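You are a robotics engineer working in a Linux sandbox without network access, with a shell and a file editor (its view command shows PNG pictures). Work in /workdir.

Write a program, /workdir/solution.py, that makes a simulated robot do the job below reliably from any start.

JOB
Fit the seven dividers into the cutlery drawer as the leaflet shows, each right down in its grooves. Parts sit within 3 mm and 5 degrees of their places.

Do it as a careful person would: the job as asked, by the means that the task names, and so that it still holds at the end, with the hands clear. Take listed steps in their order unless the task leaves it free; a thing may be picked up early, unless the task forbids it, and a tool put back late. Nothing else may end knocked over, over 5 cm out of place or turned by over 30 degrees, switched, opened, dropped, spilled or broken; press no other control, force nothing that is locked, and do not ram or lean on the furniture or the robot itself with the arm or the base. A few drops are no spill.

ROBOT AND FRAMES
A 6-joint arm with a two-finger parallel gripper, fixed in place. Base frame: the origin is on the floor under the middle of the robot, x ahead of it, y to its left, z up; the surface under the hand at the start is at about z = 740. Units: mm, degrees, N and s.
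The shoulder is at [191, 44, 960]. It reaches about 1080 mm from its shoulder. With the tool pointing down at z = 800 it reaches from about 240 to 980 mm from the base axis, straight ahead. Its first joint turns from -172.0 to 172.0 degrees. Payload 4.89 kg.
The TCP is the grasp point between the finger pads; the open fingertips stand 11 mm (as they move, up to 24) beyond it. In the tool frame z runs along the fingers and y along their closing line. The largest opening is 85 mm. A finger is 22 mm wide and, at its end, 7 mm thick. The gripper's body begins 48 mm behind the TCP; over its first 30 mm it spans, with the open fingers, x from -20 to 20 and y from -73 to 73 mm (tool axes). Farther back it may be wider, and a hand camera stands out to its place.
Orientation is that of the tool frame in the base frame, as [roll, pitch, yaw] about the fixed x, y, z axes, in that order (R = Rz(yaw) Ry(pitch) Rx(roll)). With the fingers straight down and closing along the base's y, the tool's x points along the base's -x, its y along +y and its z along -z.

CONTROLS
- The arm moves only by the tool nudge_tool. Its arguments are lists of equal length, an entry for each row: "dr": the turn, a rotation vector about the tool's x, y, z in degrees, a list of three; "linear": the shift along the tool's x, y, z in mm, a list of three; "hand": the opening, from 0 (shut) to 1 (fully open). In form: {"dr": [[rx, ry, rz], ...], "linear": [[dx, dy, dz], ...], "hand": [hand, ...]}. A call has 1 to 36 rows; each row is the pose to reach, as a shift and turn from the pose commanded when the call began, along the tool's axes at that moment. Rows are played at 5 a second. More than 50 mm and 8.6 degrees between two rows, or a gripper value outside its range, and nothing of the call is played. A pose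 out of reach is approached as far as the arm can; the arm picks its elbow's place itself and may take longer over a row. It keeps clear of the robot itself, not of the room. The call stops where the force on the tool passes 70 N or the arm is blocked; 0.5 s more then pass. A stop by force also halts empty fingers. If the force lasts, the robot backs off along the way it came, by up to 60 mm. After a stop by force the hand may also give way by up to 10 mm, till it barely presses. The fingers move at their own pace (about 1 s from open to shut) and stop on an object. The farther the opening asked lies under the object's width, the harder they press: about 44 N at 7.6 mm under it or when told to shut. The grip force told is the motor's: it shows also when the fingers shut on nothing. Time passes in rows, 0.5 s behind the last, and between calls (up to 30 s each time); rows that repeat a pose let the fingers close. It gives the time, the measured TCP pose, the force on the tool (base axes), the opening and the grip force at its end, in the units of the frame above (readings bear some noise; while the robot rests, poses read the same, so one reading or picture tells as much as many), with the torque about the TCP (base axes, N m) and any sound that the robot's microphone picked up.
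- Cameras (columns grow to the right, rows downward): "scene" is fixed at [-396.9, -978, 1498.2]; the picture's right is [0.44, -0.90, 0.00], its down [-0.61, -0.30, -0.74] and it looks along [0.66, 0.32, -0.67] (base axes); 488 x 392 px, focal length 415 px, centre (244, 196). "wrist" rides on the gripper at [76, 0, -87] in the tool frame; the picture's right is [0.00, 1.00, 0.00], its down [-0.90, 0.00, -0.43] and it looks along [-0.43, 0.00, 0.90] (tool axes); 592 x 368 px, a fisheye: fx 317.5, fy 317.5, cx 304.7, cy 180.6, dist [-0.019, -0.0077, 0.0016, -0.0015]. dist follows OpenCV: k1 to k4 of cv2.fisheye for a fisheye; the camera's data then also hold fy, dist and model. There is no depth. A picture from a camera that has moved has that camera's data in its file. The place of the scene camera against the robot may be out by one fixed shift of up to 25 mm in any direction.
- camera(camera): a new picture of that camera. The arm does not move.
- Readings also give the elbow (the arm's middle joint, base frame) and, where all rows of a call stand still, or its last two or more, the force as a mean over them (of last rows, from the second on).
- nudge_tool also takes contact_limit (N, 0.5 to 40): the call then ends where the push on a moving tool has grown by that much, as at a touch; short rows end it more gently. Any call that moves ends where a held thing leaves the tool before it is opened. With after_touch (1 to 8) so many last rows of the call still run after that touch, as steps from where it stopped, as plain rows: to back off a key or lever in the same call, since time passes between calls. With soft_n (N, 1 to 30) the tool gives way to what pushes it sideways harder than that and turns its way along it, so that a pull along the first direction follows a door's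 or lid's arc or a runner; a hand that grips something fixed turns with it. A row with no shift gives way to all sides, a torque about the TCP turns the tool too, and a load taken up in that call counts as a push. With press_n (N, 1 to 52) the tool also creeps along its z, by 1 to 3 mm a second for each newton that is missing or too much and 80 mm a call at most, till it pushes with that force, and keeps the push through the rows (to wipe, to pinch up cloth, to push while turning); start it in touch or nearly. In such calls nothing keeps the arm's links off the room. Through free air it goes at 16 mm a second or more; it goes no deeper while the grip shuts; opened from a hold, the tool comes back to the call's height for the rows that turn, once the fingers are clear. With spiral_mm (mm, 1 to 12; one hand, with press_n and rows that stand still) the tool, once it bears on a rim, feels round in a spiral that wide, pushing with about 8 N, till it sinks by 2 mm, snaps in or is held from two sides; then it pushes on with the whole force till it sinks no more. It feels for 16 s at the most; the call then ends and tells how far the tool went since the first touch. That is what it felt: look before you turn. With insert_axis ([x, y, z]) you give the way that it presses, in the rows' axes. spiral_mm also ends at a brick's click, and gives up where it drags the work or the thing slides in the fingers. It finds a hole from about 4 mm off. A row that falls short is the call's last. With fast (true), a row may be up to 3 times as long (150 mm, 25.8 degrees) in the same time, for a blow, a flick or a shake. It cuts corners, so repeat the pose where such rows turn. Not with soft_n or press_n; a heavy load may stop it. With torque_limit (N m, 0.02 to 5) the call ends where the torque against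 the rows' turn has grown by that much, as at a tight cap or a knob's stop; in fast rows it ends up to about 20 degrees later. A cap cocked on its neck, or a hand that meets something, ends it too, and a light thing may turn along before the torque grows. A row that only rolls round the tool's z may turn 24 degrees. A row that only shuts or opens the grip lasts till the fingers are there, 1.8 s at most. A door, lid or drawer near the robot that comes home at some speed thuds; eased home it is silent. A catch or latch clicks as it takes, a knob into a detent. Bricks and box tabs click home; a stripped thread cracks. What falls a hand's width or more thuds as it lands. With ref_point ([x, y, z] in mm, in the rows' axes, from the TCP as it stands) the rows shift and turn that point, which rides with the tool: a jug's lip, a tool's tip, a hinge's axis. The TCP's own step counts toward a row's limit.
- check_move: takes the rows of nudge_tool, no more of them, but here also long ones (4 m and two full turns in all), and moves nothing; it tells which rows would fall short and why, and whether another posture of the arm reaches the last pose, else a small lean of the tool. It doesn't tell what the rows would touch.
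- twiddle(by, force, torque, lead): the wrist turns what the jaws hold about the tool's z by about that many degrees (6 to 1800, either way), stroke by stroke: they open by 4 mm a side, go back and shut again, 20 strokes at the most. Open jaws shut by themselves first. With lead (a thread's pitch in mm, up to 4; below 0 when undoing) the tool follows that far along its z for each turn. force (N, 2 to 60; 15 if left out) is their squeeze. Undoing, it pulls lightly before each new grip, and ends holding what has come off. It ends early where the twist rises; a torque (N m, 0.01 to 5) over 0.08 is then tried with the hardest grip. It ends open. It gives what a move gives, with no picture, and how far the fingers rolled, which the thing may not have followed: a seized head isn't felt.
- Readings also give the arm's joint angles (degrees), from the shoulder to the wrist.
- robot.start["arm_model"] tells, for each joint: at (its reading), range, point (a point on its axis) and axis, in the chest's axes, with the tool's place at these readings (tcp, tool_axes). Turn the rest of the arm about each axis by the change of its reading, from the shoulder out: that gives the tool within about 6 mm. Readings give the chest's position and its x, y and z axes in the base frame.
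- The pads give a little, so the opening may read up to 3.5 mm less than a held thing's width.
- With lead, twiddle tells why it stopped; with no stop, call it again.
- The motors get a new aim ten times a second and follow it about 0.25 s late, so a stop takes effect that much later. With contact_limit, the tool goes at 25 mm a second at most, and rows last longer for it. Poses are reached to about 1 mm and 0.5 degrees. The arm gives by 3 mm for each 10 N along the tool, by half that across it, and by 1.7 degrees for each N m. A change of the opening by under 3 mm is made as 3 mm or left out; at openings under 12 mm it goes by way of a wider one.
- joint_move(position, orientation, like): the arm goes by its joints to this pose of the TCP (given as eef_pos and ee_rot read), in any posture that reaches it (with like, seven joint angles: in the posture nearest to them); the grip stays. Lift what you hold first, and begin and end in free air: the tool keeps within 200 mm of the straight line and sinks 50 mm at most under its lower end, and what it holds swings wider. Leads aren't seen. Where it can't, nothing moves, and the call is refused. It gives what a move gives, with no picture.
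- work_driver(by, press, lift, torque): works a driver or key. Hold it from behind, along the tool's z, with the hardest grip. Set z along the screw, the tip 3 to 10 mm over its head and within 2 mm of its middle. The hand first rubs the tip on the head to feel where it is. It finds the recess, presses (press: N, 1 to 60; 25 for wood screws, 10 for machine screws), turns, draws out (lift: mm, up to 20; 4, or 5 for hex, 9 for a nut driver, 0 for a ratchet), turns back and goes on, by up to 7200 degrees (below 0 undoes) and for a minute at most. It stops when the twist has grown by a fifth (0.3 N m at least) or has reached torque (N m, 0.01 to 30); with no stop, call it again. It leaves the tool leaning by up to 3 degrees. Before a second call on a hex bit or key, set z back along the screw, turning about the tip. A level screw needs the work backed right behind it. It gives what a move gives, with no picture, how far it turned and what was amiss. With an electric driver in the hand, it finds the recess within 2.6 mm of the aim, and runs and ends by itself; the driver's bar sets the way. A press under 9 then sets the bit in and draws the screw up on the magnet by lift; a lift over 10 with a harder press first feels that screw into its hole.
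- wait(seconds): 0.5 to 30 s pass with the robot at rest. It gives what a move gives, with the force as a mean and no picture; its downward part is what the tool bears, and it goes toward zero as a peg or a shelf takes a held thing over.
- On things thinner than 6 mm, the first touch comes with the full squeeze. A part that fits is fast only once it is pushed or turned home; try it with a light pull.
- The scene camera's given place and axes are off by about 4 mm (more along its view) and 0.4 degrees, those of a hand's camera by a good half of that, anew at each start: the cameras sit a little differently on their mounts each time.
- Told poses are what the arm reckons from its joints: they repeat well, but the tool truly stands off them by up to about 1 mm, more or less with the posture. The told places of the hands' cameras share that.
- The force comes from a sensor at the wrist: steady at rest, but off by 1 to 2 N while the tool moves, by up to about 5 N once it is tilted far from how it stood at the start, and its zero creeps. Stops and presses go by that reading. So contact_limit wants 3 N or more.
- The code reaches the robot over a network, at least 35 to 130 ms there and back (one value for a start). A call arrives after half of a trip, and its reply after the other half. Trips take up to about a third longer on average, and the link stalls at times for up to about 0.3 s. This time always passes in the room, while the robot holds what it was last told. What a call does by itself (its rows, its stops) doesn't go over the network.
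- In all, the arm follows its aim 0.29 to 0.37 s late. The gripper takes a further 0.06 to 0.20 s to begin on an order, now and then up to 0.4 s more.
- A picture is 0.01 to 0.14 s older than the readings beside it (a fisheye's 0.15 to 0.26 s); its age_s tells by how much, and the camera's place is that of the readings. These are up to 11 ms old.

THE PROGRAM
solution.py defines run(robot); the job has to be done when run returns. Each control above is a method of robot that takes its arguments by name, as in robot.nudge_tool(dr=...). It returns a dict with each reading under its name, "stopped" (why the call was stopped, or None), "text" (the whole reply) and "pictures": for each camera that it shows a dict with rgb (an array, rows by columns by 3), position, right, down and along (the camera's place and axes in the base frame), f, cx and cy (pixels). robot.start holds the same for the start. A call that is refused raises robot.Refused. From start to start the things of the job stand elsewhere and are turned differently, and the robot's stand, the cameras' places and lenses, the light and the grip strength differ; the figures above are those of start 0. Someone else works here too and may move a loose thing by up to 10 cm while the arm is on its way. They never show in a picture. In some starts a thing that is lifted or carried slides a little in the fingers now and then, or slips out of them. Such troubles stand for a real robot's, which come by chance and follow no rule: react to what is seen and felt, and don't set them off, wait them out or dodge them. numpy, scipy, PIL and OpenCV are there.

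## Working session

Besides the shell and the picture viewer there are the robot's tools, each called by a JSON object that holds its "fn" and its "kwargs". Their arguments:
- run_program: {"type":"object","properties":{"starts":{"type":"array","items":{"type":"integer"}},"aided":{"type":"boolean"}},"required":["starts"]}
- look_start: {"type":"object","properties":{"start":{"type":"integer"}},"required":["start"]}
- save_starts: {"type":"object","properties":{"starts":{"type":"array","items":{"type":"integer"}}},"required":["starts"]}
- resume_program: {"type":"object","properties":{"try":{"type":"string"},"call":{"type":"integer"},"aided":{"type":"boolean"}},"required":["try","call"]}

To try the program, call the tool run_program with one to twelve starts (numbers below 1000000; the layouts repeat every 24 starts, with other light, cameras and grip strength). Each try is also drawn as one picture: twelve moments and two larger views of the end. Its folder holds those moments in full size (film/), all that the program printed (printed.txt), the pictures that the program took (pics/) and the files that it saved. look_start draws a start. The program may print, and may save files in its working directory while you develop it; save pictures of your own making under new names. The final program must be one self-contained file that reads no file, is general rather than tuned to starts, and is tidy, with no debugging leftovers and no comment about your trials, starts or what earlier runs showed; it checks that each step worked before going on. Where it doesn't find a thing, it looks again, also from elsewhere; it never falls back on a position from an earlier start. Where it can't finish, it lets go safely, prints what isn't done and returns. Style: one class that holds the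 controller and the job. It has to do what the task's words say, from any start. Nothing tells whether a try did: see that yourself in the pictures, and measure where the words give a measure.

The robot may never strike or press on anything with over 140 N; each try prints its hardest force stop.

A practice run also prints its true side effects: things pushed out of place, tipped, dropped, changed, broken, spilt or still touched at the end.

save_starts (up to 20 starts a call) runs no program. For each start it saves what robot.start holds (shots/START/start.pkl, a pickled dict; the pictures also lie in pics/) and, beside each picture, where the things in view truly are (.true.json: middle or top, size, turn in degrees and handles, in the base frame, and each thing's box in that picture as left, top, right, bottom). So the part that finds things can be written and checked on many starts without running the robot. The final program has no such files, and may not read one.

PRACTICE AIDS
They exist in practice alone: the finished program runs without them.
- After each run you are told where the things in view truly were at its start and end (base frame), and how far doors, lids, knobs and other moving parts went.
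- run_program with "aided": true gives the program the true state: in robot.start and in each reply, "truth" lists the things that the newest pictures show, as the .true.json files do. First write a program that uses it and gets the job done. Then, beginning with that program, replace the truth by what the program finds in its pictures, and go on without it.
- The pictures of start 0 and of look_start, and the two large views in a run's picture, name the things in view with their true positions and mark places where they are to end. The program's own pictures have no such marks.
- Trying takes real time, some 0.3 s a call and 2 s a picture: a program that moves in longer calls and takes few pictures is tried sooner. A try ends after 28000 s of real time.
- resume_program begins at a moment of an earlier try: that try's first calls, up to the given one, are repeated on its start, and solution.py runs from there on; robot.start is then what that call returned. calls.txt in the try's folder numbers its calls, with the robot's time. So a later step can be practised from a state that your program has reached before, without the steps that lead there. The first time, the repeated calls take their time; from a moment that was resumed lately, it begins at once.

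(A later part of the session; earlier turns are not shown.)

```bash
cd /workdir && sed -n 420,800p solution.py
```

```text
        logs = np.log(cv2.GaussianBlur(image, (0, 0), 0.7) + 3)
        image *= 200 / np.percentile(image, 90)
        image = 28 * np.sqrt(image + 30)
        return SimpleNamespace(lens=picture, told=told, tool=told @ inv(self.told_mount), fingers=gripper_boxes(width),
                               image=image, votes=edge_votes(image), tint=logs[..., :2] - logs[..., 1:])

    def look_at(self, point, distance, spin, pitch):
        """A view of a point, with the camera turned by spin from the robot's side of the hand."""
        turned = frame(roll=180, yaw=heading(point - ARM_BASE) + 180 + spin) @ frame(pitch=pitch)
        ahead = apply(turned @ self.told_mount, [0, -0.2 * distance, distance])
        self.travel(within_reach(frame(*point - ahead) @ turned))
        return self.look()

    def colour(self, view, kind):
        """How much each pixel looks like that kind of thing, and whether it is clear of the fingers."""
        red, yellow = np.moveaxis(view.tint, 2, 0)
        colour = (yellow - self.cast[1] - 0.1) / 0.1 if kind == "drawer" else (red - self.wood - 0.08) / 0.07
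        clear = np.ones(red.shape, np.float32)
        for box in view.fingers:
            outline = project(view.lens, apply(inv(self.told_mount @ self.mount_error), list(product(*box))))
            cv2.fillConvexPoly(clear, cv2.convexHull(outline.astype(np.int32)), 0)
        return np.clip(colour, 0, 1).astype(np.float32), clear

    def plan(self, views, kind, middle, cell, heights):
        """A map from above of where, within reach, the views agree on a kind's colour at all these heights."""
        steps = np.arange(-660.0, 661, cell)
        ground = np.dstack(np.broadcast_arrays(middle[0] + steps, middle[1] + steps[:, None], TABLE))
        total = weights = 0
        for view in views:
            camera = view.told @ self.mount_error
            colour, clear = self.colour(view, kind)
            pixels = [project(view.lens, apply(inv(camera), ground + [0, 0, z])) for z in heights]
            sight = camera[:3, 3] - ground
            steep = (sight[..., 2] / norm(sight, axis=2)) ** (6 if kind == "drawer" else 2)
            weight = steep * np.min([sample(clear, p) for p in pixels], 0)
            total = total + weight * np.mean([sample(colour, p) for p in pixels], 0)
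            weights = weights + weight
        near = abs(norm((ground - ARM_BASE)[..., :2], axis=2) - 710) < 420
        return SimpleNamespace(fill=(near * total / (weights + 1e-3)).astype(np.float32), ground=ground, cell=cell)

    def edges(self, view, shape, pose, others):
        """A shape's visible edge points, with their pixels, their normals there and how far each moves with it."""
        camera = view.told @ self.mount_error
        relative = inv(camera) @ pose
        points = apply(relative, shape.points)
        pixels = project(view.lens, points)
        run = project(view.lens, points + 0.1 * shape.runs @ relative[:3, :3].T) - pixels
        rows, columns = view.image.shape[:2]
        seen = (pixels > 4).all(1) & (pixels < [columns - 5, rows - 5]).all(1)
        seen &= norm(run, axis=1) * norm(points, axis=1) > 0.025 * view.lens["f"]
        for boxes, where in [(shape.boxes, pose), (view.fingers, view.tool)] + [(s.boxes, p) for s, p in others]:
            seen[seen] = ~hidden(apply(inv(where) @ pose, shape.skin[seen]), apply(inv(where), camera[:3, 3]), boxes)
        points, pixels, run = points[seen], pixels[seen], run[seen]
        normals = run[:, ::-1] * [-1, 1] / norm(run, axis=1)[:, None]
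        slope = np.stack([((project(view.lens, points + 0.01 * axis) - pixels) * normals).sum(1) / 0.01
                          for axis in np.eye(3)], 1)
        own = slope @ relative[:3, :3]
        return SimpleNamespace(view=view, relative=relative, points=shape.points[seen], pixels=pixels, normals=normals,
                               own=own, mount=-np.c_[slope, np.radians(np.cross(points, slope))],
                               flank=abs(own[:, 1]) > abs(own[:, 0]))

    def search(self, views, shape, pose, others, pivot=(0, 0, 0), flanks=0.5, doubt=0.0, **steps):
        """The pose that most edges vote for, on a grid of steps along the named axes of this one.

        Flanks have the given part of the say, and ends and grooves the rest. Each axis that moves costs doubt.
        """
        grid = np.array(list(product(*(np.atleast_1d(steps.get(axis, 0)) for axis in AXES))), float)
        turns = Rotation.from_rotvec(grid[:, 3:], degrees=True).as_matrix()
        shifts = grid[:, :3] + pivot - turns @ pivot
        sightings = [self.edges(view, shape, pose, others) for view in views]
        totals = np.bincount(np.concatenate([seen.flank for seen in sightings]), minlength=2)
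        scores = -doubt * np.tanh(abs(grid) / 2).sum(1)
        for seen in sightings:
            weights = (np.array([1 - flanks, flanks]) / (totals + 1))[seen.flank.astype(int)]
            every = np.maximum(1, totals // 250)[seen.flank.astype(int)]
            use = (np.arange(len(weights)) % every == 0) & (weights > 0)
            band = np.round(np.arctan2(*seen.normals[use].T[::-1]) * 8 / np.pi) % 8 * len(seen.view.image)
            for part in np.array_split(np.arange(len(grid)), len(grid) // 1000 + 1) if use.any() else ():
                points = seen.points[use] @ turns[part].transpose(0, 2, 1) + shifts[part, None]
                pixels = project(seen.view.lens, apply(seen.relative, points).astype(np.float32))
                pixels[..., 1] = np.clip(pixels[..., 1], 0, len(seen.view.image) - 1) + band
                scores[part] += sample(seen.view.votes, pixels) @ (weights * every)[use]
        return pose @ twist(grid[np.argmax(scores)], pivot)

    def fit(self, views, shape, pose, others, spread, pivot=(0, 0, 0), mount=FIXED, reaches=(3, 2, 1.5, 1.5)):
        """Draws a shape's edges onto the pictures'. Returns the pose and the shares found of flanks and of ends."""
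        spread = np.r_[spread, mount]
        moved = np.zeros(12)
        for reach in reaches:
            rows = [np.column_stack([*nearest_edges(seen.view.image, seen.pixels, seen.normals, reach), seen.flank,
                                     seen.own, np.radians(np.cross(seen.points - pivot, seen.own)), seen.mount])
                    for seen in (self.edges(view, shape, pose, others) for view in views) if len(seen.points)]
            if not rows:
                return pose, np.zeros(2)
            rows = np.vstack(rows)
            offset, strength, flank, moves = rows[:, 0], rows[:, 1], rows[:, 2] > 0, rows[:, 3:]
            if shape.thickness < 20 and len(views) == 1:
                moves[np.ix_(flank, [0, 2, 4])] = 0
            step = np.zeros(12)
            for _ in range(5):
                miss = offset - moves @ step
                weight = np.clip((strength - 4) / 30, 0, 1) / (1 + (3 * miss / reach) ** 2) ** 2
                step = np.linalg.solve(moves.T @ (moves * weight[:, None]) + np.diag(spread ** -2.0),
                                       moves.T @ (weight * offset) - moved / spread ** 2)
            moved += step
            pose = pose @ twist(step[:6], pivot)
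            self.mount_error = self.mount_error @ twist(step[6:])
        found = (abs(miss) < 0.9) & (strength > 8)
        return pose, np.array([found[group].sum() / (group.sum() + 1) for group in (flank, ~flank)])

    def measure(self, views, kind, pose, others, shift, swing, ways=(0,)):
        """Fits a thing that stands within shift and swing of a pose, trying each of the ways round."""
        shape, fits = SHAPES[kind], []
        for way in ways:
            start = pose @ frame(yaw=way)
            along, across, turn = span(1.4 * shift, 25), span(shift, 21), span(swing, 13)
            if kind == "drawer" or len(views) > 1:
                start = self.search(views, shape, start, others, x=along, y=across, yaw=turn)
            else:
                start = self.search(views, shape, start, others, flanks=1, y=span(shift, 41), yaw=turn)
                start = self.search(views, shape, start, others, flanks=0, x=span(2 * shift, 81))
            found, shares = self.fit(views, shape, start, others, STANDING)
            fits.append((found, shares.mean()))
        return max(fits, key=lambda fit: fit[1])

    def find_drawer(self, views, middle):
        """The drawer is the largest patch of its colour, or most of that if a rack stands against it."""
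        shape, plan = SHAPES["drawer"], self.plan(views, "drawer", middle, 5, (RIM,))
        column, row, turn, score = best_bars(plan.fill, plan.cell, shape.length, shape.thickness, 16, 1)[0]
        guess = frame(*plan.ground[row, column], yaw=turn)
        fits = [self.measure(views, "drawer", guess @ frame(*step), [], 25, 3, WAYS["drawer"])
                for step in ((0, 0), (65, 0), (-65, 0), (0, 45), (0, -45))]
        return max(fits, key=lambda fit: fit[1])[0] if score > 0.2 else None

    def find_dividers(self, views, plan, kind, count, taken):
        """Up to count dividers of a kind that stand on a plan, apart from the things already taken."""
        shape, fill, found = SHAPES[kind], plan.fill.copy(), []
        for other, pose in taken:
            offsets = abs(apply(inv(pose), plan.ground)[..., :2])
            fill[(offsets < [other.length / 2 + 20, other.thickness / 2 + 20]).all(2)] = 0
        for column, row, turn, score in best_bars(fill, plan.cell, shape.length, shape.thickness, 16, count):
            if score > 0.25 + 17 / shape.length:
                guess = frame(*plan.ground[row, column] + [0, 0, RACK], yaw=turn)
                pose, share = self.measure(views, kind, guess, taken, 10, 1 + 600 / shape.length, WAYS[kind])
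                if share > 0.55:
                    found.append(pose)
        return found

    def stray(self, views, kind, middle, radius, cell):
        """The middle, in any attitude, of a divider whose colour no known one explains, and how well it matches."""
        half = radius + SHAPES[kind].length / 2
        corner = apply(inv(self.drawer), middle) * [1, 1, 0] - [half, half, cell]
        size = np.array([2 * half, 2 * half, PANEL + HEIGHT + 4 * cell]) // cell
        points = (np.moveaxis(np.indices(size.astype(int)), 0, 3) * cell + corner).astype(np.float32)
        total = weights = 0
        for view in views:
            relative = inv(view.told @ self.mount_error) @ self.drawer
            colour, clear = self.colour(view, "divider")
            for shape, pose in self.standing():
                outline = project(view.lens, apply(relative @ inv(self.drawer) @ pose, shape.skin))
                cv2.fillConvexPoly(clear, cv2.convexHull(outline.astype(np.int32)), 0)
            pixels = project(view.lens, apply(relative, points)).reshape(len(points), -1, 2)
            weight = sample(cv2.erode(clear, np.ones((5, 5))), pixels).reshape(points.shape[:3])
            near = (abs(points) < [350, 250, PANEL]).all(3) & (weight > 0)
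            weight[near] *= ~hidden(points[near], inv(relative)[:3, 3], np.vstack([CARCASS, HANDLE.boxes]))
            total = total + weight * sample(colour, pixels).reshape(weight.shape)
            weights = weights + weight
        # Deep shadows in the drawer are reddish too, so there the views have to agree more.
        power = np.where((abs(points) < [202, 117, RIM + cell]).all(3), 5, 2)
        pose, score = best_plate((total / (weights + 0.4)) ** power, cell, SHAPES[kind], radius)
        return self.drawer @ frame(*corner) @ pose, score

    # Finding things

    def others(self, with_held=None, apart_from=None):
        """What may hide other things: the seated dividers, and the held one in the given view."""
        things = [(SHAPES[kind], self.drawer @ place) for kind, place in self.seated if place is not apart_from]
        return things + ([(SHAPES[self.held.kind], with_held.tool @ self.held.pose)] if with_held else [])

    def standing(self):
        """All dividers whose places are known."""
        return self.others() + [(SHAPES[kind], pose) for kind, pose in self.loose]

    def obstacles(self):
        return self.standing() + [(SHAPES["drawer"], self.drawer), (HANDLE, self.drawer)]

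    def in_way(self, tool, opening):
        """How many edge points of known things the hand meets as it goes along its fingers to a pose."""
        around = np.vstack([apply(inv(tool) @ pose, other.points) for other, pose in self.obstacles()])
        return hidden(around, np.array([0, 0, 1e5]), np.vstack([gripper_boxes(opening), HAND_BACK])).sum()

    def survey(self):
        """Looks over the bench, each time from other places, for the drawer and the loose dividers."""
        scene = self.robot.start["pictures"]["scene"]
        middle = np.array(scene["position"])
        middle += np.array(scene["along"]) * (TABLE - middle[2]) / scene["along"][2]
        widen, shift = 1 + 0.15 * (self.surveys % 5), (0, 50, -50)[self.surveys % 3]
        self.surveys += 1
        self.hand = OPEN
        views = []
        for radius, turn in ((500, 40), (500, 15), (500, -10), (600, -30), (790, -33), (790, -15), (700, 30)):
            bearing = heading(middle - ARM_BASE) + turn * widen
            self.travel(within_reach(unpolar(radius + shift, bearing, SURVEY_HEIGHT, 180, 0, bearing + 180)))
            views.append(self.look())
        if self.wood is None:
            self.cast = np.median([view.tint[::8, ::8] for view in views], axis=(0, 1, 2))
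        known, self.loose = self.loose, []
        guess = self.find_drawer(views, middle)
        if guess is None:
            return False
        close = [self.look_at(apply(guess, [0, 0, RIM]), *view) for view in
                 ((300, 140, 15), (250, 70, 0), (240, 0, 20), (330, 0, 0), (250, -70, 20), (300, -140, 0))]
        if not self.calibrate(close, views, guess):
            return False
        again, self.views = bool(self.views), views + close
        plan = self.plan(self.views, "divider", middle, 3, (24, 36, 48))
        for kind in ("long", "cross", "short"):
            taken = [(SHAPES["drawer"], self.drawer)] + [(SHAPES[k], pose) for k, pose in self.loose]
            found = self.find_dividers(views, plan, kind, self.missing(kind), taken)
            unmoved = [pose for pose in found if any(norm((pose - old)[:2, 3]) < 8 for _, old in known)]
            # A single one at a new place has fallen or been moved and may stand awry; it is left for a closer look.
            if again and len(found) == len(unmoved) + 1:
                found = unmoved
            self.loose += [(kind, pose) for pose in sorted(found, key=lambda pose: polar(pose)[0])]
        return True

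    def missing(self, kind):
        """How many dividers of a kind are neither seated nor known to stand ready."""
        return sum(step[0] == kind for step in STEPS) - sum(part[0] == kind for part in self.seated + self.loose)

    def locate(self, kind, point):
        """The pose, in any attitude, of a divider near a point, if one is seen there."""
        self.hand = OPEN
        views = [self.look_at(point, 300, *view) for view in
                 ((150, 0), (90, -20), (35, -15), (0, 15), (-35, -15), (-90, -20))]
        drawer, share = self.measure(views, "drawer", self.drawer, self.others(), 15, 3)
        if share < 0.55:
            return None
        self.drawer = drawer
        shape, pivot, fits = SHAPES[kind], np.array([0, 0, HEIGHT / 2]), []
        others = self.obstacles()
        middle, score = self.stray(views, kind, point, 60, 3)
        swing = span(300 / shape.length, 3)
        pose = self.search(views, shape, middle @ frame(*-pivot), others, pivot, flanks=1,
                           y=span(6, 9), z=span(6, 9), roll=span(16, 9), pitch=swing, yaw=swing)
        pose, _ = self.fit(views, shape, pose, others, FALLEN, pivot)
        for roll, yaw in product((0, 180), repeat=2):
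            way = pose @ frame(*pivot, roll=roll, yaw=yaw) @ frame(*-pivot)
            way = self.search(views, shape, way, others, flanks=0, x=span(15, 41))
            fits.append(self.fit(views, shape, way, others, FALLEN, pivot, reaches=(2, 1.5, 1.5)))
        pose, shares = max(fits, key=lambda fit: fit[1].sum() + 0.04 * fit[0][2, 2])
        return pose if score > 0.2 and shares[0] > 0.55 else None

    def calibrate(self, views, far_views, guess):
        """Finds, from views all round the drawer, its pose, its colour and how the camera sits on the hand."""
        shape, known, fits = SHAPES["drawer"], self.mount_error, []
        for way, depth in product(WAYS["drawer"], (0, -7, 7)):
            self.mount_error = frame(z=depth)
            pose = frame(*guess[:2, 3], TABLE, yaw=heading(guess[:, 0]) + way)
            others = [(SHAPES[kind], pose @ place) for kind, place in self.seated]
            pose = self.search(views, shape, pose, others, x=span(15, 21), y=span(15, 21), yaw=span(2, 9))
            pose, _ = self.fit(views, shape, pose, others, ON_TABLE, mount=MOUNT, reaches=(7, 5, 3, 2, 1.5, 1.5))
            shares = [self.fit([view], shape, pose, others, FIXED, reaches=(1.5,))[1].mean() for view in views]
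            fits.append((shares, pose, self.mount_error))
        shares, pose, mount_error = max(fits, key=lambda fit: sum(fit[0]))
        if np.mean(shares) < 0.65:
            self.mount_error = known
            return False
        self.mount_error, self.trims = mount_error, 0
        others = [(SHAPES[kind], pose @ place) for kind, place in self.seated]
        self.drawer, _ = self.fit(views + far_views, shape, pose, others, ON_TABLE, mount=MOUNT)
        if self.wood is None:
            floor = apply(pose, list(product(span(100, 9), span(40, 9), [FLOOR])))[None]
            self.wood = np.median([sample(view.tint, project(view.lens, apply(inv(view.told), floor)))[..., 0]
                                   for view in views[2:4]])
        return True

    def check_drawer(self, view):
        """Measures the drawer anew. Returns whether it is still where it was."""
        pose, share = self.measure([view], "drawer", self.drawer, self.others(view), 6, 1.5)
        change = untwist(inv(self.drawer) @ pose)
        if share < 0.6 or norm(change[:2]) > 4 or abs(change[5]) > 1:
            return False
        self.drawer = pose
        return True

    def check_held(self, spread, view, **steps):
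        """Measures how the divider lies in the fingers, which may be off by these steps. Returns if it was seen."""
        shape, pivot = SHAPES[self.held.kind], apply(inv(self.held.pose), [0, 0, 17])
        pose = self.search([view], shape, view.tool @ self.held.pose, [], pivot, doubt=0.03, **steps)
        if self.held.kind != "short":
            self.trim_turn(view, pose, pivot)
        pose, (flanks, ends) = self.fit([view], shape, pose, [], spread, pivot, reaches=(1.5, 1.5))
        if flanks < 0.35 or ends < 0.25:
            return False
        self.held.pose = inv(view.tool) @ pose
        return True

    def follow_held(self, view, touched=False):
        """A divider may slide down and droop in the fingers; one that has touched something may have swung."""
        swing = 12 if touched else SHAPES[self.held.kind].length / 60
        return self.holds() and self.check_held(IN_HAND, view, x=span(1.5, 7) if touched else span(0.6, 3),
                                                y=span(0.8, 5), z=np.arange(-26, 13, 0.5),
                                                pitch=span(swing, 2 * int(2 * swing) + 3))

    def trim_mount(self, change):
        """Moves the camera's place on the hand by a change given in the tool's frame."""
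        self.mount_error = inv(self.told_mount) @ change @ self.told_mount @ self.mount_error

    def trim_lean(self):
        """The pads centre the divider between them, so any offset that the camera sees comes of its own lean."""
        offset, far = apply(self.held.pose, [0, 0, HEIGHT])[1], 250
        self.trim_mount(twist(np.array([0, 0, 0, -np.degrees(offset / far), 0, 0]), (0, 0, far)))
        self.held.pose = frame(y=-offset) @ self.held.pose

    def trim_turn(self, view, pose, pivot):
        """The pads square the divider up, so the mean of the turns that the camera sees is the camera's own."""
        seen, (flanks, _) = self.fit([view], SHAPES[self.held.kind], pose, [], ASKEW, pivot, reaches=(2, 1.5, 1.5))
        turn, held = angles(inv(pose) @ seen)[2], inv(view.tool) @ pose
        if flanks > 0.5 and abs(turn) < 0.8:
            self.trims += 1
            self.trim_mount(held @ twist(np.array([0, 0, 0, 0, 0, -turn / (self.trims + 1)]), pivot) @ inv(held))

    def inspect(self, views, kind, place):
        """How far the top of the divider at a place stands off where it belongs, if one is seen there."""
        self.drawer, _ = self.fit(views, SHAPES["drawer"], self.drawer, self.others(), STANDING)
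        shape, pose = SHAPES[kind], self.drawer @ place
        others = self.others(apart_from=place) + [(SHAPES["drawer"], self.drawer)]
        found = self.search(views, shape, pose, others, flanks=0.7, doubt=0.03, y=span(1, 5), z=np.arange(-1, 42, 0.5))
        found, shares = self.fit(views, shape, found, others, IN_DRAWER)
        tops = np.array([[-shape.length / 2, 0, HEIGHT], [shape.length / 2, 0, HEIGHT]])
        off = apply(inv(pose) @ found, tops) - tops
        return abs(off).max() if shares[0] > 0.65 else None

    # Handling a divider

    def places(self, kind, place):
        """The poses in which a divider sits at its place; those that are alike at both ends have two."""
        return [self.drawer @ place @ frame(yaw=way) for way in ((0,) if kind == "long" else (0, 180))]

    def choose_grip(self, kind, pose, place):
        """The tool's pose in the divider's frame: upright and near the middle as far as the arm's reach allows."""
        best = None
        for (rank, along), way, lean in product(enumerate(GRIP_POINTS[kind]), (0, 180), (0, -8, -15, -22, -29)):
            grip = frame(along, 0, GRIP_HEIGHT, roll=180, yaw=way) @ frame(pitch=lean)
            if kind == "cross" and (along > 0) != (way == 0):
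                continue
            ends = [[raised(part @ grip, rise) for rise in (0, 75)] for part in [pose] + self.places(kind, place)]
            fine = [all(map(reachable, end)) for end in ends]
            cost = rank // 2 - lean / 3 + abs(posture(ends[0][0])[2]) / 200
            if fine[0] and any(fine[1:]) and (best is None or cost < best[0]):
                best = cost, grip

    def holds(self):
        return self.held is not None and -3.5 < self.reading["width"] - SHAPES[self.held.kind].thickness < 2

    def approach(self, kind, pose, place):
        """Goes above a standing divider and measures it from there. Returns its pose and the grip, if it is there.

        One that is off its known place is looked at again from right above, and then has to match better.
        """
        self.hand = AJAR
        for least in (0.6, 0.7, 0.7):
            grip = self.choose_grip(kind, pose, place)
            if grip is None or not self.travel(raised(pose @ grip, 75 + max(0, TABLE + RACK - pose[2, 3]))):
                break
            # A strip beside the divider may outvote it in the wider search, so the better fit decides.
            views, swing = [self.look()], 1 + 300 / SHAPES[kind].length
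            seen, share = max((self.measure(views, kind, pose, self.obstacles(), shift, swing, WAYS[kind])
                               for shift in (2.5, 8)), key=lambda fit: fit[1])
            if share < least:
                break
            if (abs(untwist(inv(pose) @ seen)[[0, 1, 5]]) < (6, 3.5, 2.5)).all():
                return seen, grip
            pose = seen
        return None, None

    def take(self, kind, pose, grip):
        """Takes a divider by its faces and lifts it. Returns whether it is in the hand and still held deeply."""
        if not self.move(pose @ grip, step=8, contact_limit=12):
```

```bash
cd /workdir && sed -n 800,1170p solution.py
```

```text
        if not self.move(pose @ grip, step=8, contact_limit=12):
            return False
        self.grip(SHUT)
        # The pads square the divider up between them; along them it stays where it stood.
        x, _, z, _, pitch, _ = untwist(inv(pose @ grip) @ self.tool())
        self.held = SimpleNamespace(kind=kind, pose=inv(grip @ frame(x, 0, z, pitch=pitch)), home=pose)
        if not self.holds():
            return False
        self.check_held(GRIPPED, self.look(), x=span(4, 33), y=span(3, 25))
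        start = self.aim
        lifted = self.move(raised(start, 20), step=7, rest=0) and self.move(raised(start, 75), step=25)
        if not (lifted and self.follow_held(self.look())):
            return False
        self.trim_lean()
        return inv(self.held.pose)[2, 3] < GRIP_HEIGHT + 8

    def tool_for(self, place):
        """The tool's pose that seats the held divider."""
        poses = [pose @ inv(self.held.pose) for pose in self.places(self.held.kind, place)]
        return min(poses, key=lambda pose: (not reachable(at_height(pose, CARRY_HEIGHT)),
                                            abs(posture(pose)[2] - posture(self.aim)[2])))

    def near_side(self):
        """The sign of the drawer's y on the robot's side of it."""
        return np.sign(apply(inv(self.drawer), ARM_BASE)[1])

    def carry(self, goal):
        """Brings the held divider above a pose of the tool, keeping over the table and short of the leaflet."""
        start, goal = (within_reach(at_height(pose, CARRY_HEIGHT)) for pose in (self.aim, goal))
        away = -self.near_side() * self.drawer[:3, 1]
        ends = apply(self.held.pose, np.outer(span(SHAPES[self.held.kind].length / 2, 2), [1, 0, 0]))
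        stops = []
        for pose in [start] + path(start, goal, 30, 6.5):
            too_far = max(0, ((apply(pose, ends) - self.drawer[:3, 3]) @ away).max() - 175)
            stops.append(within_reach(frame(*-too_far * away) @ pose))
        return self.move(start, *stops, goal, step=40)

    def line_up(self, place, touched):
        """Comes down to just above the grooves, measuring divider and drawer in the same pictures."""
        view = self.look()
        if not (self.follow_held(view, touched) and self.check_drawer(view)):
            return False
        seat = self.tool_for(place)
        if not self.move(at_height(seat, self.aim[2, 3]), raised(seat, RIM - FLOOR + 8), step=20):
            return False
        view = self.look()
        return self.follow_held(view) and self.check_drawer(view)

    def lower(self, place, offset):
        """Lets the divider down its grooves, feeling about where it catches and correcting the offset as it goes.

        An end that lands on the rim shows in the torque, and the hand edges away from it.
        One that catches step after step is turning in the fingers, so that is given up.
        """
        seat, catches, tares = self.tool_for(place), 0, []
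        axes, turn = (seat @ self.held.pose)[:3, :2], np.arange(9) * np.pi / 4
        loop = np.c_[np.cos(turn), np.sin(turn)] * FEELING[self.held.kind] @ axes.T
        for rise in (54, 52.5, 51):
            if not self.move(frame(*axes @ offset) @ raised(seat, rise), step=3, rest=4):
                return False
            tares.append(self.load())
        tare = np.mean(tares, 0)
        # The arm stops in steps of a millimetre; this takes the nearest one.
        offset += np.round(((self.aim - self.tool()) @ self.held.pose)[:2, 3]) @ axes[:2]
        for rise in (49, 47, 45, 43, 41, 38, 35, 32, 26, 23, 20, 14):
            for radius in (0, 1.0, 1.8, 2.6):
                pose = frame(*axes @ offset) @ raised(seat, rise)
                feeling = [frame(*radius * point) @ pose for point in loop] + [pose] * 4
                if not (self.play(feeling) if radius else self.move(pose, step=3, rest=4)):
                    return False
                push, torque = self.load() - tare
                tipping = np.sign(torque @ axes[:, 1]) * (abs(torque @ axes[:, 1]) > 0.14)
                caught = tipping or push[2] > (1.2 if rise > 35 else 2.5)
                # After a loop the sideways push is mostly friction, which tells nothing of the grooves.
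                if not radius and (caught or norm(push[:2]) > 0.9):
                    offset += np.clip(push @ axes * [0.3, 0.4], -0.8, 0.8) + [tipping, 0]
                if not caught or push[2] > 12:
                    break
            catches = catches + 1 if radius else 0
            if catches > 4 or push[2] > 8:
                return False
        for rise in (8, 4, 2, 0, -1.5, -3, -4.5, -6, -8, -10):
            if not self.move(frame(*axes @ offset) @ raised(seat, rise), step=3):
                return False
            if (self.load() - tare)[0, 2] > 6:
                break
        return True

    def level(self):
        """Presses the held divider on the drawer's rim, which turns it back if it has swung in the fingers."""
        above, rim = self.aim, self.tool_for(frame(5, 111 * self.near_side(), RIM))
        if self.move(at_height(rim, above[2, 3]), raised(rim, 35), step=20):
            self.move(raised(rim, -6), step=3, contact_limit=6)
        self.move(at_height(rim, above[2, 3]), above, step=8)

    def insert(self, place):
        """Seats the held divider. Where it catches, it is lifted clear to begin anew from where it had edged to."""
        if not self.carry(self.tool_for(place)):
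            return False
        above, offset = self.aim, np.zeros(2)
        for retry, aside in enumerate((0, 0, 1.5, -3)):
            offset = np.clip(offset, -2.5, 2.5) + [0, aside]
            lined_up = self.line_up(place, touched=retry > 0)
            if lined_up and self.lower(place, offset):
                return True
            if not self.holds():
                break
            self.move(at_height(self.aim, above[2, 3]), above, step=8)
            if lined_up and self.holds() and self.held.kind == "long":
                self.level()
        return False

    def put_back(self):
        """Stands the divider in the hand, if there is one, where it came from, and lets go."""
        if self.holds():
            home = self.held.home @ inv(self.held.pose)
            if norm((home - self.aim)[:2, 3]) > 30:
                self.carry(home)
            if self.move(at_height(home, self.aim[2, 3]), raised(home, 45), step=20):
                self.move(raised(home, -8), step=4, contact_limit=5)
        self.let_go()

    def let_go(self):
        self.grip(AJAR)
        self.held = None
        self.move(raised(self.aim, 35), step=12, rest=0)

    def settle(self, kind, place):
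        """Looks from both sides whether a divider is right down at its place, and presses on it if it stands high."""
        grip = self.choose_grip(kind, self.drawer @ place, place)
        for _ in range(0 if grip is None else 3):
            self.hand, views = AJAR, []
            for side in (-70, 70):
                self.travel(within_reach(raised(self.drawer @ place @ grip, 100) @ frame(y=side)))
                views.append(self.look())
            off = self.inspect(views, kind, place)
            if off is None or off < 2.7:
                return off is not None
            self.hand = SHUT
            if self.move(raised(self.drawer @ place @ grip, 75)):
                self.move(raised(self.drawer @ place @ grip, 20), step=4, contact_limit=15)
        return False

    # Standing up a fallen divider

    def perch(self):
        """A spot on the drawer's front or back where the level hand can stand a divider, and the way to its free end.

        The hand points along the spot's y, and back along the arm, which keeps the wrist up off the table.
        """
        near = self.near_side()
        for (x, y, z), way in product(((-211, 117, PANEL), (196, 106, RIM)), (1, -1)):
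            spot = self.drawer @ frame(x, y * near, z, yaw=90 * way)
            tool = spot @ frame(28 * near * way, 0, HEIGHT / 2, roll=-90)
            if posture(tool)[3] > 0.45 and reachable(tool) and reachable(at_height(tool, CARRY_HEIGHT)):
                return spot, near * way
        return None, None

    def pinches(self, kind, flat, grips, goal):
        """Ways to take a fallen divider by its edges and bring it to a goal, those with most room first.

        Each has a cost, the tool's pose with the fingertips at the divider, the opening, the frame to carry, the goal.
        """
        shape, ways = SHAPES[kind], {}
        roll, pitch, yaw = angles(flat)
        carried = frame(*flat[:3, 3], np.clip((roll + 45) % 90 - 45, -12, 12), pitch, yaw)
        for (x, y, turn), way in product(grips, (0, 180)):
            tool = carried @ frame(x, y, pitch=np.clip(pitch, -20, 20) - pitch) @ frame(roll=180, yaw=turn + way)
            edges = [span(shape.length / 2, 2), [y]] if turn else [[x], span(HEIGHT / 2, 2)]
            corners = apply(inv(tool) @ flat, list(product(*edges, span(shape.thickness / 2, 2))))
            opening = np.ptp(corners[:, 1]) + 8
            tool = tool @ frame(z=min(10, corners[1::2, 2].max()) - fingertip(opening))
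            in_way = self.in_way(tool @ frame(z=5), opening)
            if in_way < CRAMPED and all(map(reachable, (tool, tool @ frame(z=-HOVER), goal @ inv(carried) @ tool))):
                cost = in_way + np.hypot(x, y) / 30 + turn / 200 + abs(posture(tool)[2]) / 200
                if cost < ways.get((x, y, turn), [np.inf])[0]:
                    ways[x, y, turn] = cost, tool, opening, carried, goal
        return sorted(ways.values(), key=lambda way: way[0])

    def face_grips(self, pose, goal):
        """Like pinches, but for a short divider that leans or stands on end, which is taken by its faces."""
        shape, opening, ways = SHAPES["short"], 18, {}
        for flip, way, turn, lean in product((0, 180), (0, 180), (0, 180), range(-90, 91, 15)):
            grip = frame(roll=180, yaw=way) @ frame(pitch=lean)
            edge = 1 / max(abs(grip[[0, 2], 2]) / [shape.length / 2, HEIGHT / 2])
            back = frame(z=4 - edge - fingertip(opening))
            tool = pose @ frame(z=HEIGHT / 2, roll=flip) @ grip @ back
            # The hand leans only so far at the goal; the divider tips over the rest of the way by itself.
            end = goal @ frame(roll=180, yaw=turn) @ frame(pitch=np.clip(lean, -60, 60)) @ back
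            if tool[2, 2] < -0.65 and all(reachable(stop) and posture(stop)[3] > -0.5
                                          for stop in (tool, tool @ frame(z=-HOVER), end)):
                cost = (self.in_way(tool @ frame(z=10), opening) + self.in_way(end, 58) + max(0, abs(lean) - 60) / 5
                        + 3 * (2 + tool[2, 2] + end[2, 2]) + abs(posture(tool)[2] - posture(end)[2]) / 200)
                if cost < ways.get((flip, lean), [CRAMPED])[0]:
                    ways[flip, lean] = cost, tool, opening, tool @ inv(end) @ goal, goal
        return sorted(ways.values(), key=lambda way: way[0])

    def pinch(self, tool, opening):
        """Feels its way down beside a fallen divider, and grips it if the fingertips get past its upper face."""
        self.hand = opening / 85
        if not self.travel(tool @ frame(z=-HOVER)):
            return False
        if self.move(tool @ frame(z=-8), step=5, rest=0, contact_limit=5):
            self.move(tool @ frame(z=14), step=2, contact_limit=4)
        depth = (inv(tool) @ self.tool())[2, 3]
        if depth > 1:
            self.grip(SHUT)
            if self.reading["width"] > 2:
                return True
            self.grip(opening / 85)
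        self.move(tool @ frame(z=-HOVER), step=12)
        return False

    def shift(self, kind, carried, goal):
        """Brings a pinched divider to a goal, or back where it lay if that fails, and sets it down by touch."""
        self.held = SimpleNamespace(kind=kind, pose=inv(self.tool()) @ carried)
        end, gripped = goal @ inv(self.held.pose), self.aim
        arrived = self.move(raised(gripped, 50), step=5, contact_limit=8) and self.carry(end)
        if self.reading["width"] > 2:
            end = end if arrived else gripped
            if not arrived or self.move(raised(end, 40), step=20):
                self.move(raised(end, -8), step=2.5, contact_limit=4)
        self.grip(np.clip(self.reading["width"] + 10, 58, 85) / 85)
        self.held = None
        self.move(self.aim @ frame(z=-45), step=9)
        return arrived

    def roomier(self, face, points, cost):
        """A shift of a divider with this upper face to where the cost of taking it is low, if there is one."""
        ways = []
        for step in ((0, 30), (0, -30), (70, 0), (-70, 0), (0, 50), (0, -50)):
            way = frame(*face[:2, :2] @ step)
            before, after = (abs((inv(self.drawer) @ pose)[1, 3]) for pose in (face, way @ face))
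            blocked = any(hidden(apply(inv(pose), points), apply(inv(pose) @ way, points), other.boxes).any()
                          for other, pose in self.obstacles())
            if after < max(before + 10, 125) and not blocked and cost(way) < CRAMPED:
                ways.append(way)
        # Something unseen may block the best way, so each try takes another.
        return sorted(ways, key=cost)[self.slides % len(ways)] if ways and self.slides < SLIDES else None

    def slide(self, face, length, width, cost):
        """Sets the shut fingertips on a divider that leaves them no room and draws it to where there is more.

        Returns where its upper face should be then.
        """
        points = apply(face, list(product(span(length / 2 - 4, 9), span(width / 2 - 3, 3), [0])))
        way, touches = self.roomier(face, points, cost), []
        if way is None:
            return None
        for point, turn, lean in product(points, (0, 90, 180, 270), (0, 25)):
            tool = frame(*point, 180, 0, heading(face[:, 0]) + turn) @ frame(pitch=lean)
            tool = tool @ frame(11 * np.sign(lean), 0, -fingertip(0))
            if all(map(reachable, (tool, way @ tool, tool @ frame(z=-HOVER)))):
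                awkward = norm(point - face[:3, 3]) / 10 + lean / 10 + abs(posture(tool)[2]) / 200
                touches.append((self.in_way(tool, 8) + self.in_way(way @ tool, 8) + awkward, tool))
        self.hand, self.slides = SHUT, self.slides + 1
        _, tool = min(touches, key=lambda touch: touch[0], default=(0, None))
        if tool is None or not self.travel(tool @ frame(z=-HOVER)):
            return None
        if self.move(tool @ frame(z=-20), step=5, rest=0, contact_limit=5):
            self.move(tool @ frame(z=4), step=2.5, contact_limit=3)
        start = self.aim
        if (start - tool)[2, 3] < 8 and self.move(raised(start, -2)):
            self.move(way @ self.aim, step=4, contact_limit=6)
        moved = (self.aim - start)[:3, 3]
        self.move(frame(*moved) @ tool @ frame(z=-HOVER), step=12)
        return face[:3, 3] + moved

    def turn_up(self, kind, pose):
        """Lays a fallen divider on the perch or, if it lies there, stands it up. Returns where it has been put."""
        shape, (spot, out) = SHAPES[kind], self.perch()
        if spot is None or pose[2, 2] < -0.7:
            return None
        # The divider's middle, with z out of its upper face and y towards its top edge; a short one has no top edge.
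        flat = pose @ frame(z=HEIGHT / 2, roll=90, yaw=180 * (pose[2, 1] > 0))
        goal = spot @ frame(-47 * out, 0, shape.thickness / 2)
        if kind == "short" and flat[:3, 1] @ goal[:3, 1] < 0:
            flat = flat @ frame(yaw=180)
        grips = [(x, 0, 0) for x in span(min(shape.length / 2 - 12, 100), 3 if kind == "short" else 9)]
        if norm(untwist(inv(goal) @ flat)) < 25:
            goal, grips = spot @ frame(z=HEIGHT / 2, roll=90), [(28 * out, 0, 0)]
        elif kind == "short" and abs(angles(flat)[1]) < 10:
            grips += [(0, y, 90) for y in span(12, 3)]
        steep = kind == "short" and abs(pose[2, 1]) < 0.65
        ways = self.face_grips(pose, spot @ frame(-47 * out, 0, HEIGHT / 2))[:3] if steep else []
        for _, tool, opening, carried, end in ways + self.pinches(kind, flat, grips, goal)[:5]:
            if self.pinch(tool, opening):
                return end[:3, 3] if self.shift(kind, carried, end) else None
        return self.slide(flat @ frame(z=shape.thickness / 2), shape.length, HEIGHT, lambda way: min(
            (pinch[0] for pinch in self.pinches(kind, way @ flat, grips, goal)), default=np.inf))

    def recover(self, kind):
        """Finds a divider that has got out of the hand and gets it upright. Returns whether it then stands ready."""
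        middle, score = self.stray(self.views, kind, self.drawer[:3, 3], 560, 7)
        point = middle[:3, 3]
        for _ in range(5):
            pose = self.locate(kind, point) if point is not None and polar(frame(*point))[0] > 350 else None
            if pose is None:
                break
            if abs(angles(pose)[0]) < 15 and abs(angles(pose)[1]) < 25:
                self.loose.insert(0, (kind, pose))
                return True
            point = self.turn_up(kind, pose)
        return False

    # The job

    def crowding(self, pose):
        """How much is in the way of taking a standing divider."""
        return self.in_way(pose @ frame(z=GRIP_HEIGHT, roll=180), 85 * AJAR)

    def fetch(self, kind, place):
        """Takes the next divider of that kind in hand, and takes it anew if it slips as it is lifted.

        One that leaves the hand no room comes last, and is drawn clear if the hand is indeed stopped.
        """
        shape, ready = SHAPES[kind], [k for k, part in enumerate(self.loose) if part[0] == kind]
        _, pose = self.loose.pop(min(ready, key=lambda k: self.crowding(self.loose[k][1]) >= CRAMPED))
        for _ in range(3):
            pose, grip = self.approach(kind, pose, place)
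            if pose is None:
                break
            if self.take(kind, pose, grip):
                return True
            cramped = self.held is None and self.crowding(pose) > 0
            self.put_back()
            if cramped:
                self.slide(raised(pose, HEIGHT), shape.length, shape.thickness, lambda way: self.crowding(way @ pose))
                break
        return False

    def fit_divider(self, kind, place):
        """Fetches a divider and seats it. Wherever a step fails, it looks round and begins anew.

        A fallen divider is seen to first; only if that fails again and again does another take its turn.
        """
        for attempt in range(ATTEMPTS):
            spare = attempt > 3 and any(part[0] == kind for part in self.loose)
            if not self.missing(kind) or spare or (attempt > 0 and self.recover(kind)):
                if self.fetch(kind, place) and self.insert(place):
                    self.let_go()
                    if self.settle(kind, place):
                        return True
                else:
                    self.put_back()
            if self.survey() and self.settle(kind, place):
                return True
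        return False

    def run(self):
        if any(self.survey() for _ in range(4)):
            for kind, place in STEPS:
                if not self.fit_divider(kind, place):
                    break
                self.seated.append((kind, place))
            self.seated = [step for step in self.seated if self.settle(*step)]
        else:
            print("The drawer was not found.")
        self.hand = OPEN
        self.travel(within_reach(at_height(self.aim, SURVEY_HEIGHT)))
        for number, (kind, place) in enumerate(STEPS, 1):
            if not any(place is done for _, done in self.seated):
                print(f"Not done: divider {number}, a {kind} one, is not seen right down in its grooves.")


def run(robot):
    DrawerFitter(robot).run()
```

```bash
cd /workdir && python3 - <<'P'
import ast, collections, re
src=open('solution.py').read()
t=ast.parse(src)
# unused globals / methods
names=collections.Counter()
for n in ast.walk(t):
    if isinstance(n,ast.Name) and isinstance(n.ctx,ast.Load): names[n.id]+=1
    if isinstance(n,ast.Attribute) and isinstance(n.ctx,ast.Load): names[n.attr]+=1
for n in ast.walk(t):
    if isinstance(n,(ast.FunctionDef,ast.ClassDef)) and not names[n.name] and n.name!='__init__': print('unused def',n.name)
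for n in t.body:
    if isinstance(n,ast.Assign):
        for x in ast.walk(n):
            if isinstance(x,ast.Name) and isinstance(x.ctx,ast.Store) and not names[x.id]: print('unused global',x.id)
    if isinstance(n,(ast.Import,ast.ImportFrom)):
        for a in n.names:
            if not names[a.asname or a.name]: print('unused import',a.name)
for f in ast.walk(t):
    if isinstance(f,ast.FunctionDef):
        st={x.id for x in ast.walk(f) if isinstance(x,ast.Name) and isinstance(x.ctx,ast.Store)}|{a.arg for a in f.args.args}
        ld={x.id for x in ast.walk(f) if isinstance(x,ast.Name) and isinstance(x.ctx,ast.Load)}
        u=st-ld-{'_','self'}
        if u: print(f.name,'unused',u)
for n in ast.walk(t):
    if isinstance(n,ast.Attribute) and isinstance(n.ctx,ast.Store) and not names[n.attr]: print('unused attr',n.attr)
print(re.findall(r'open\(|\.truth|"truth"|pickle|imwrite|print\(',src))
P
md5sum solution.py; cp solution.py final_v11.py; df -h /workdir | tail -1
```

```text
recover unused {'score'}
['print(', 'print(', 'print(']
e45925fc41c13723938a24d544b72200  solution.py
/dev/vda        252G  7.6G   74G  10% /
```

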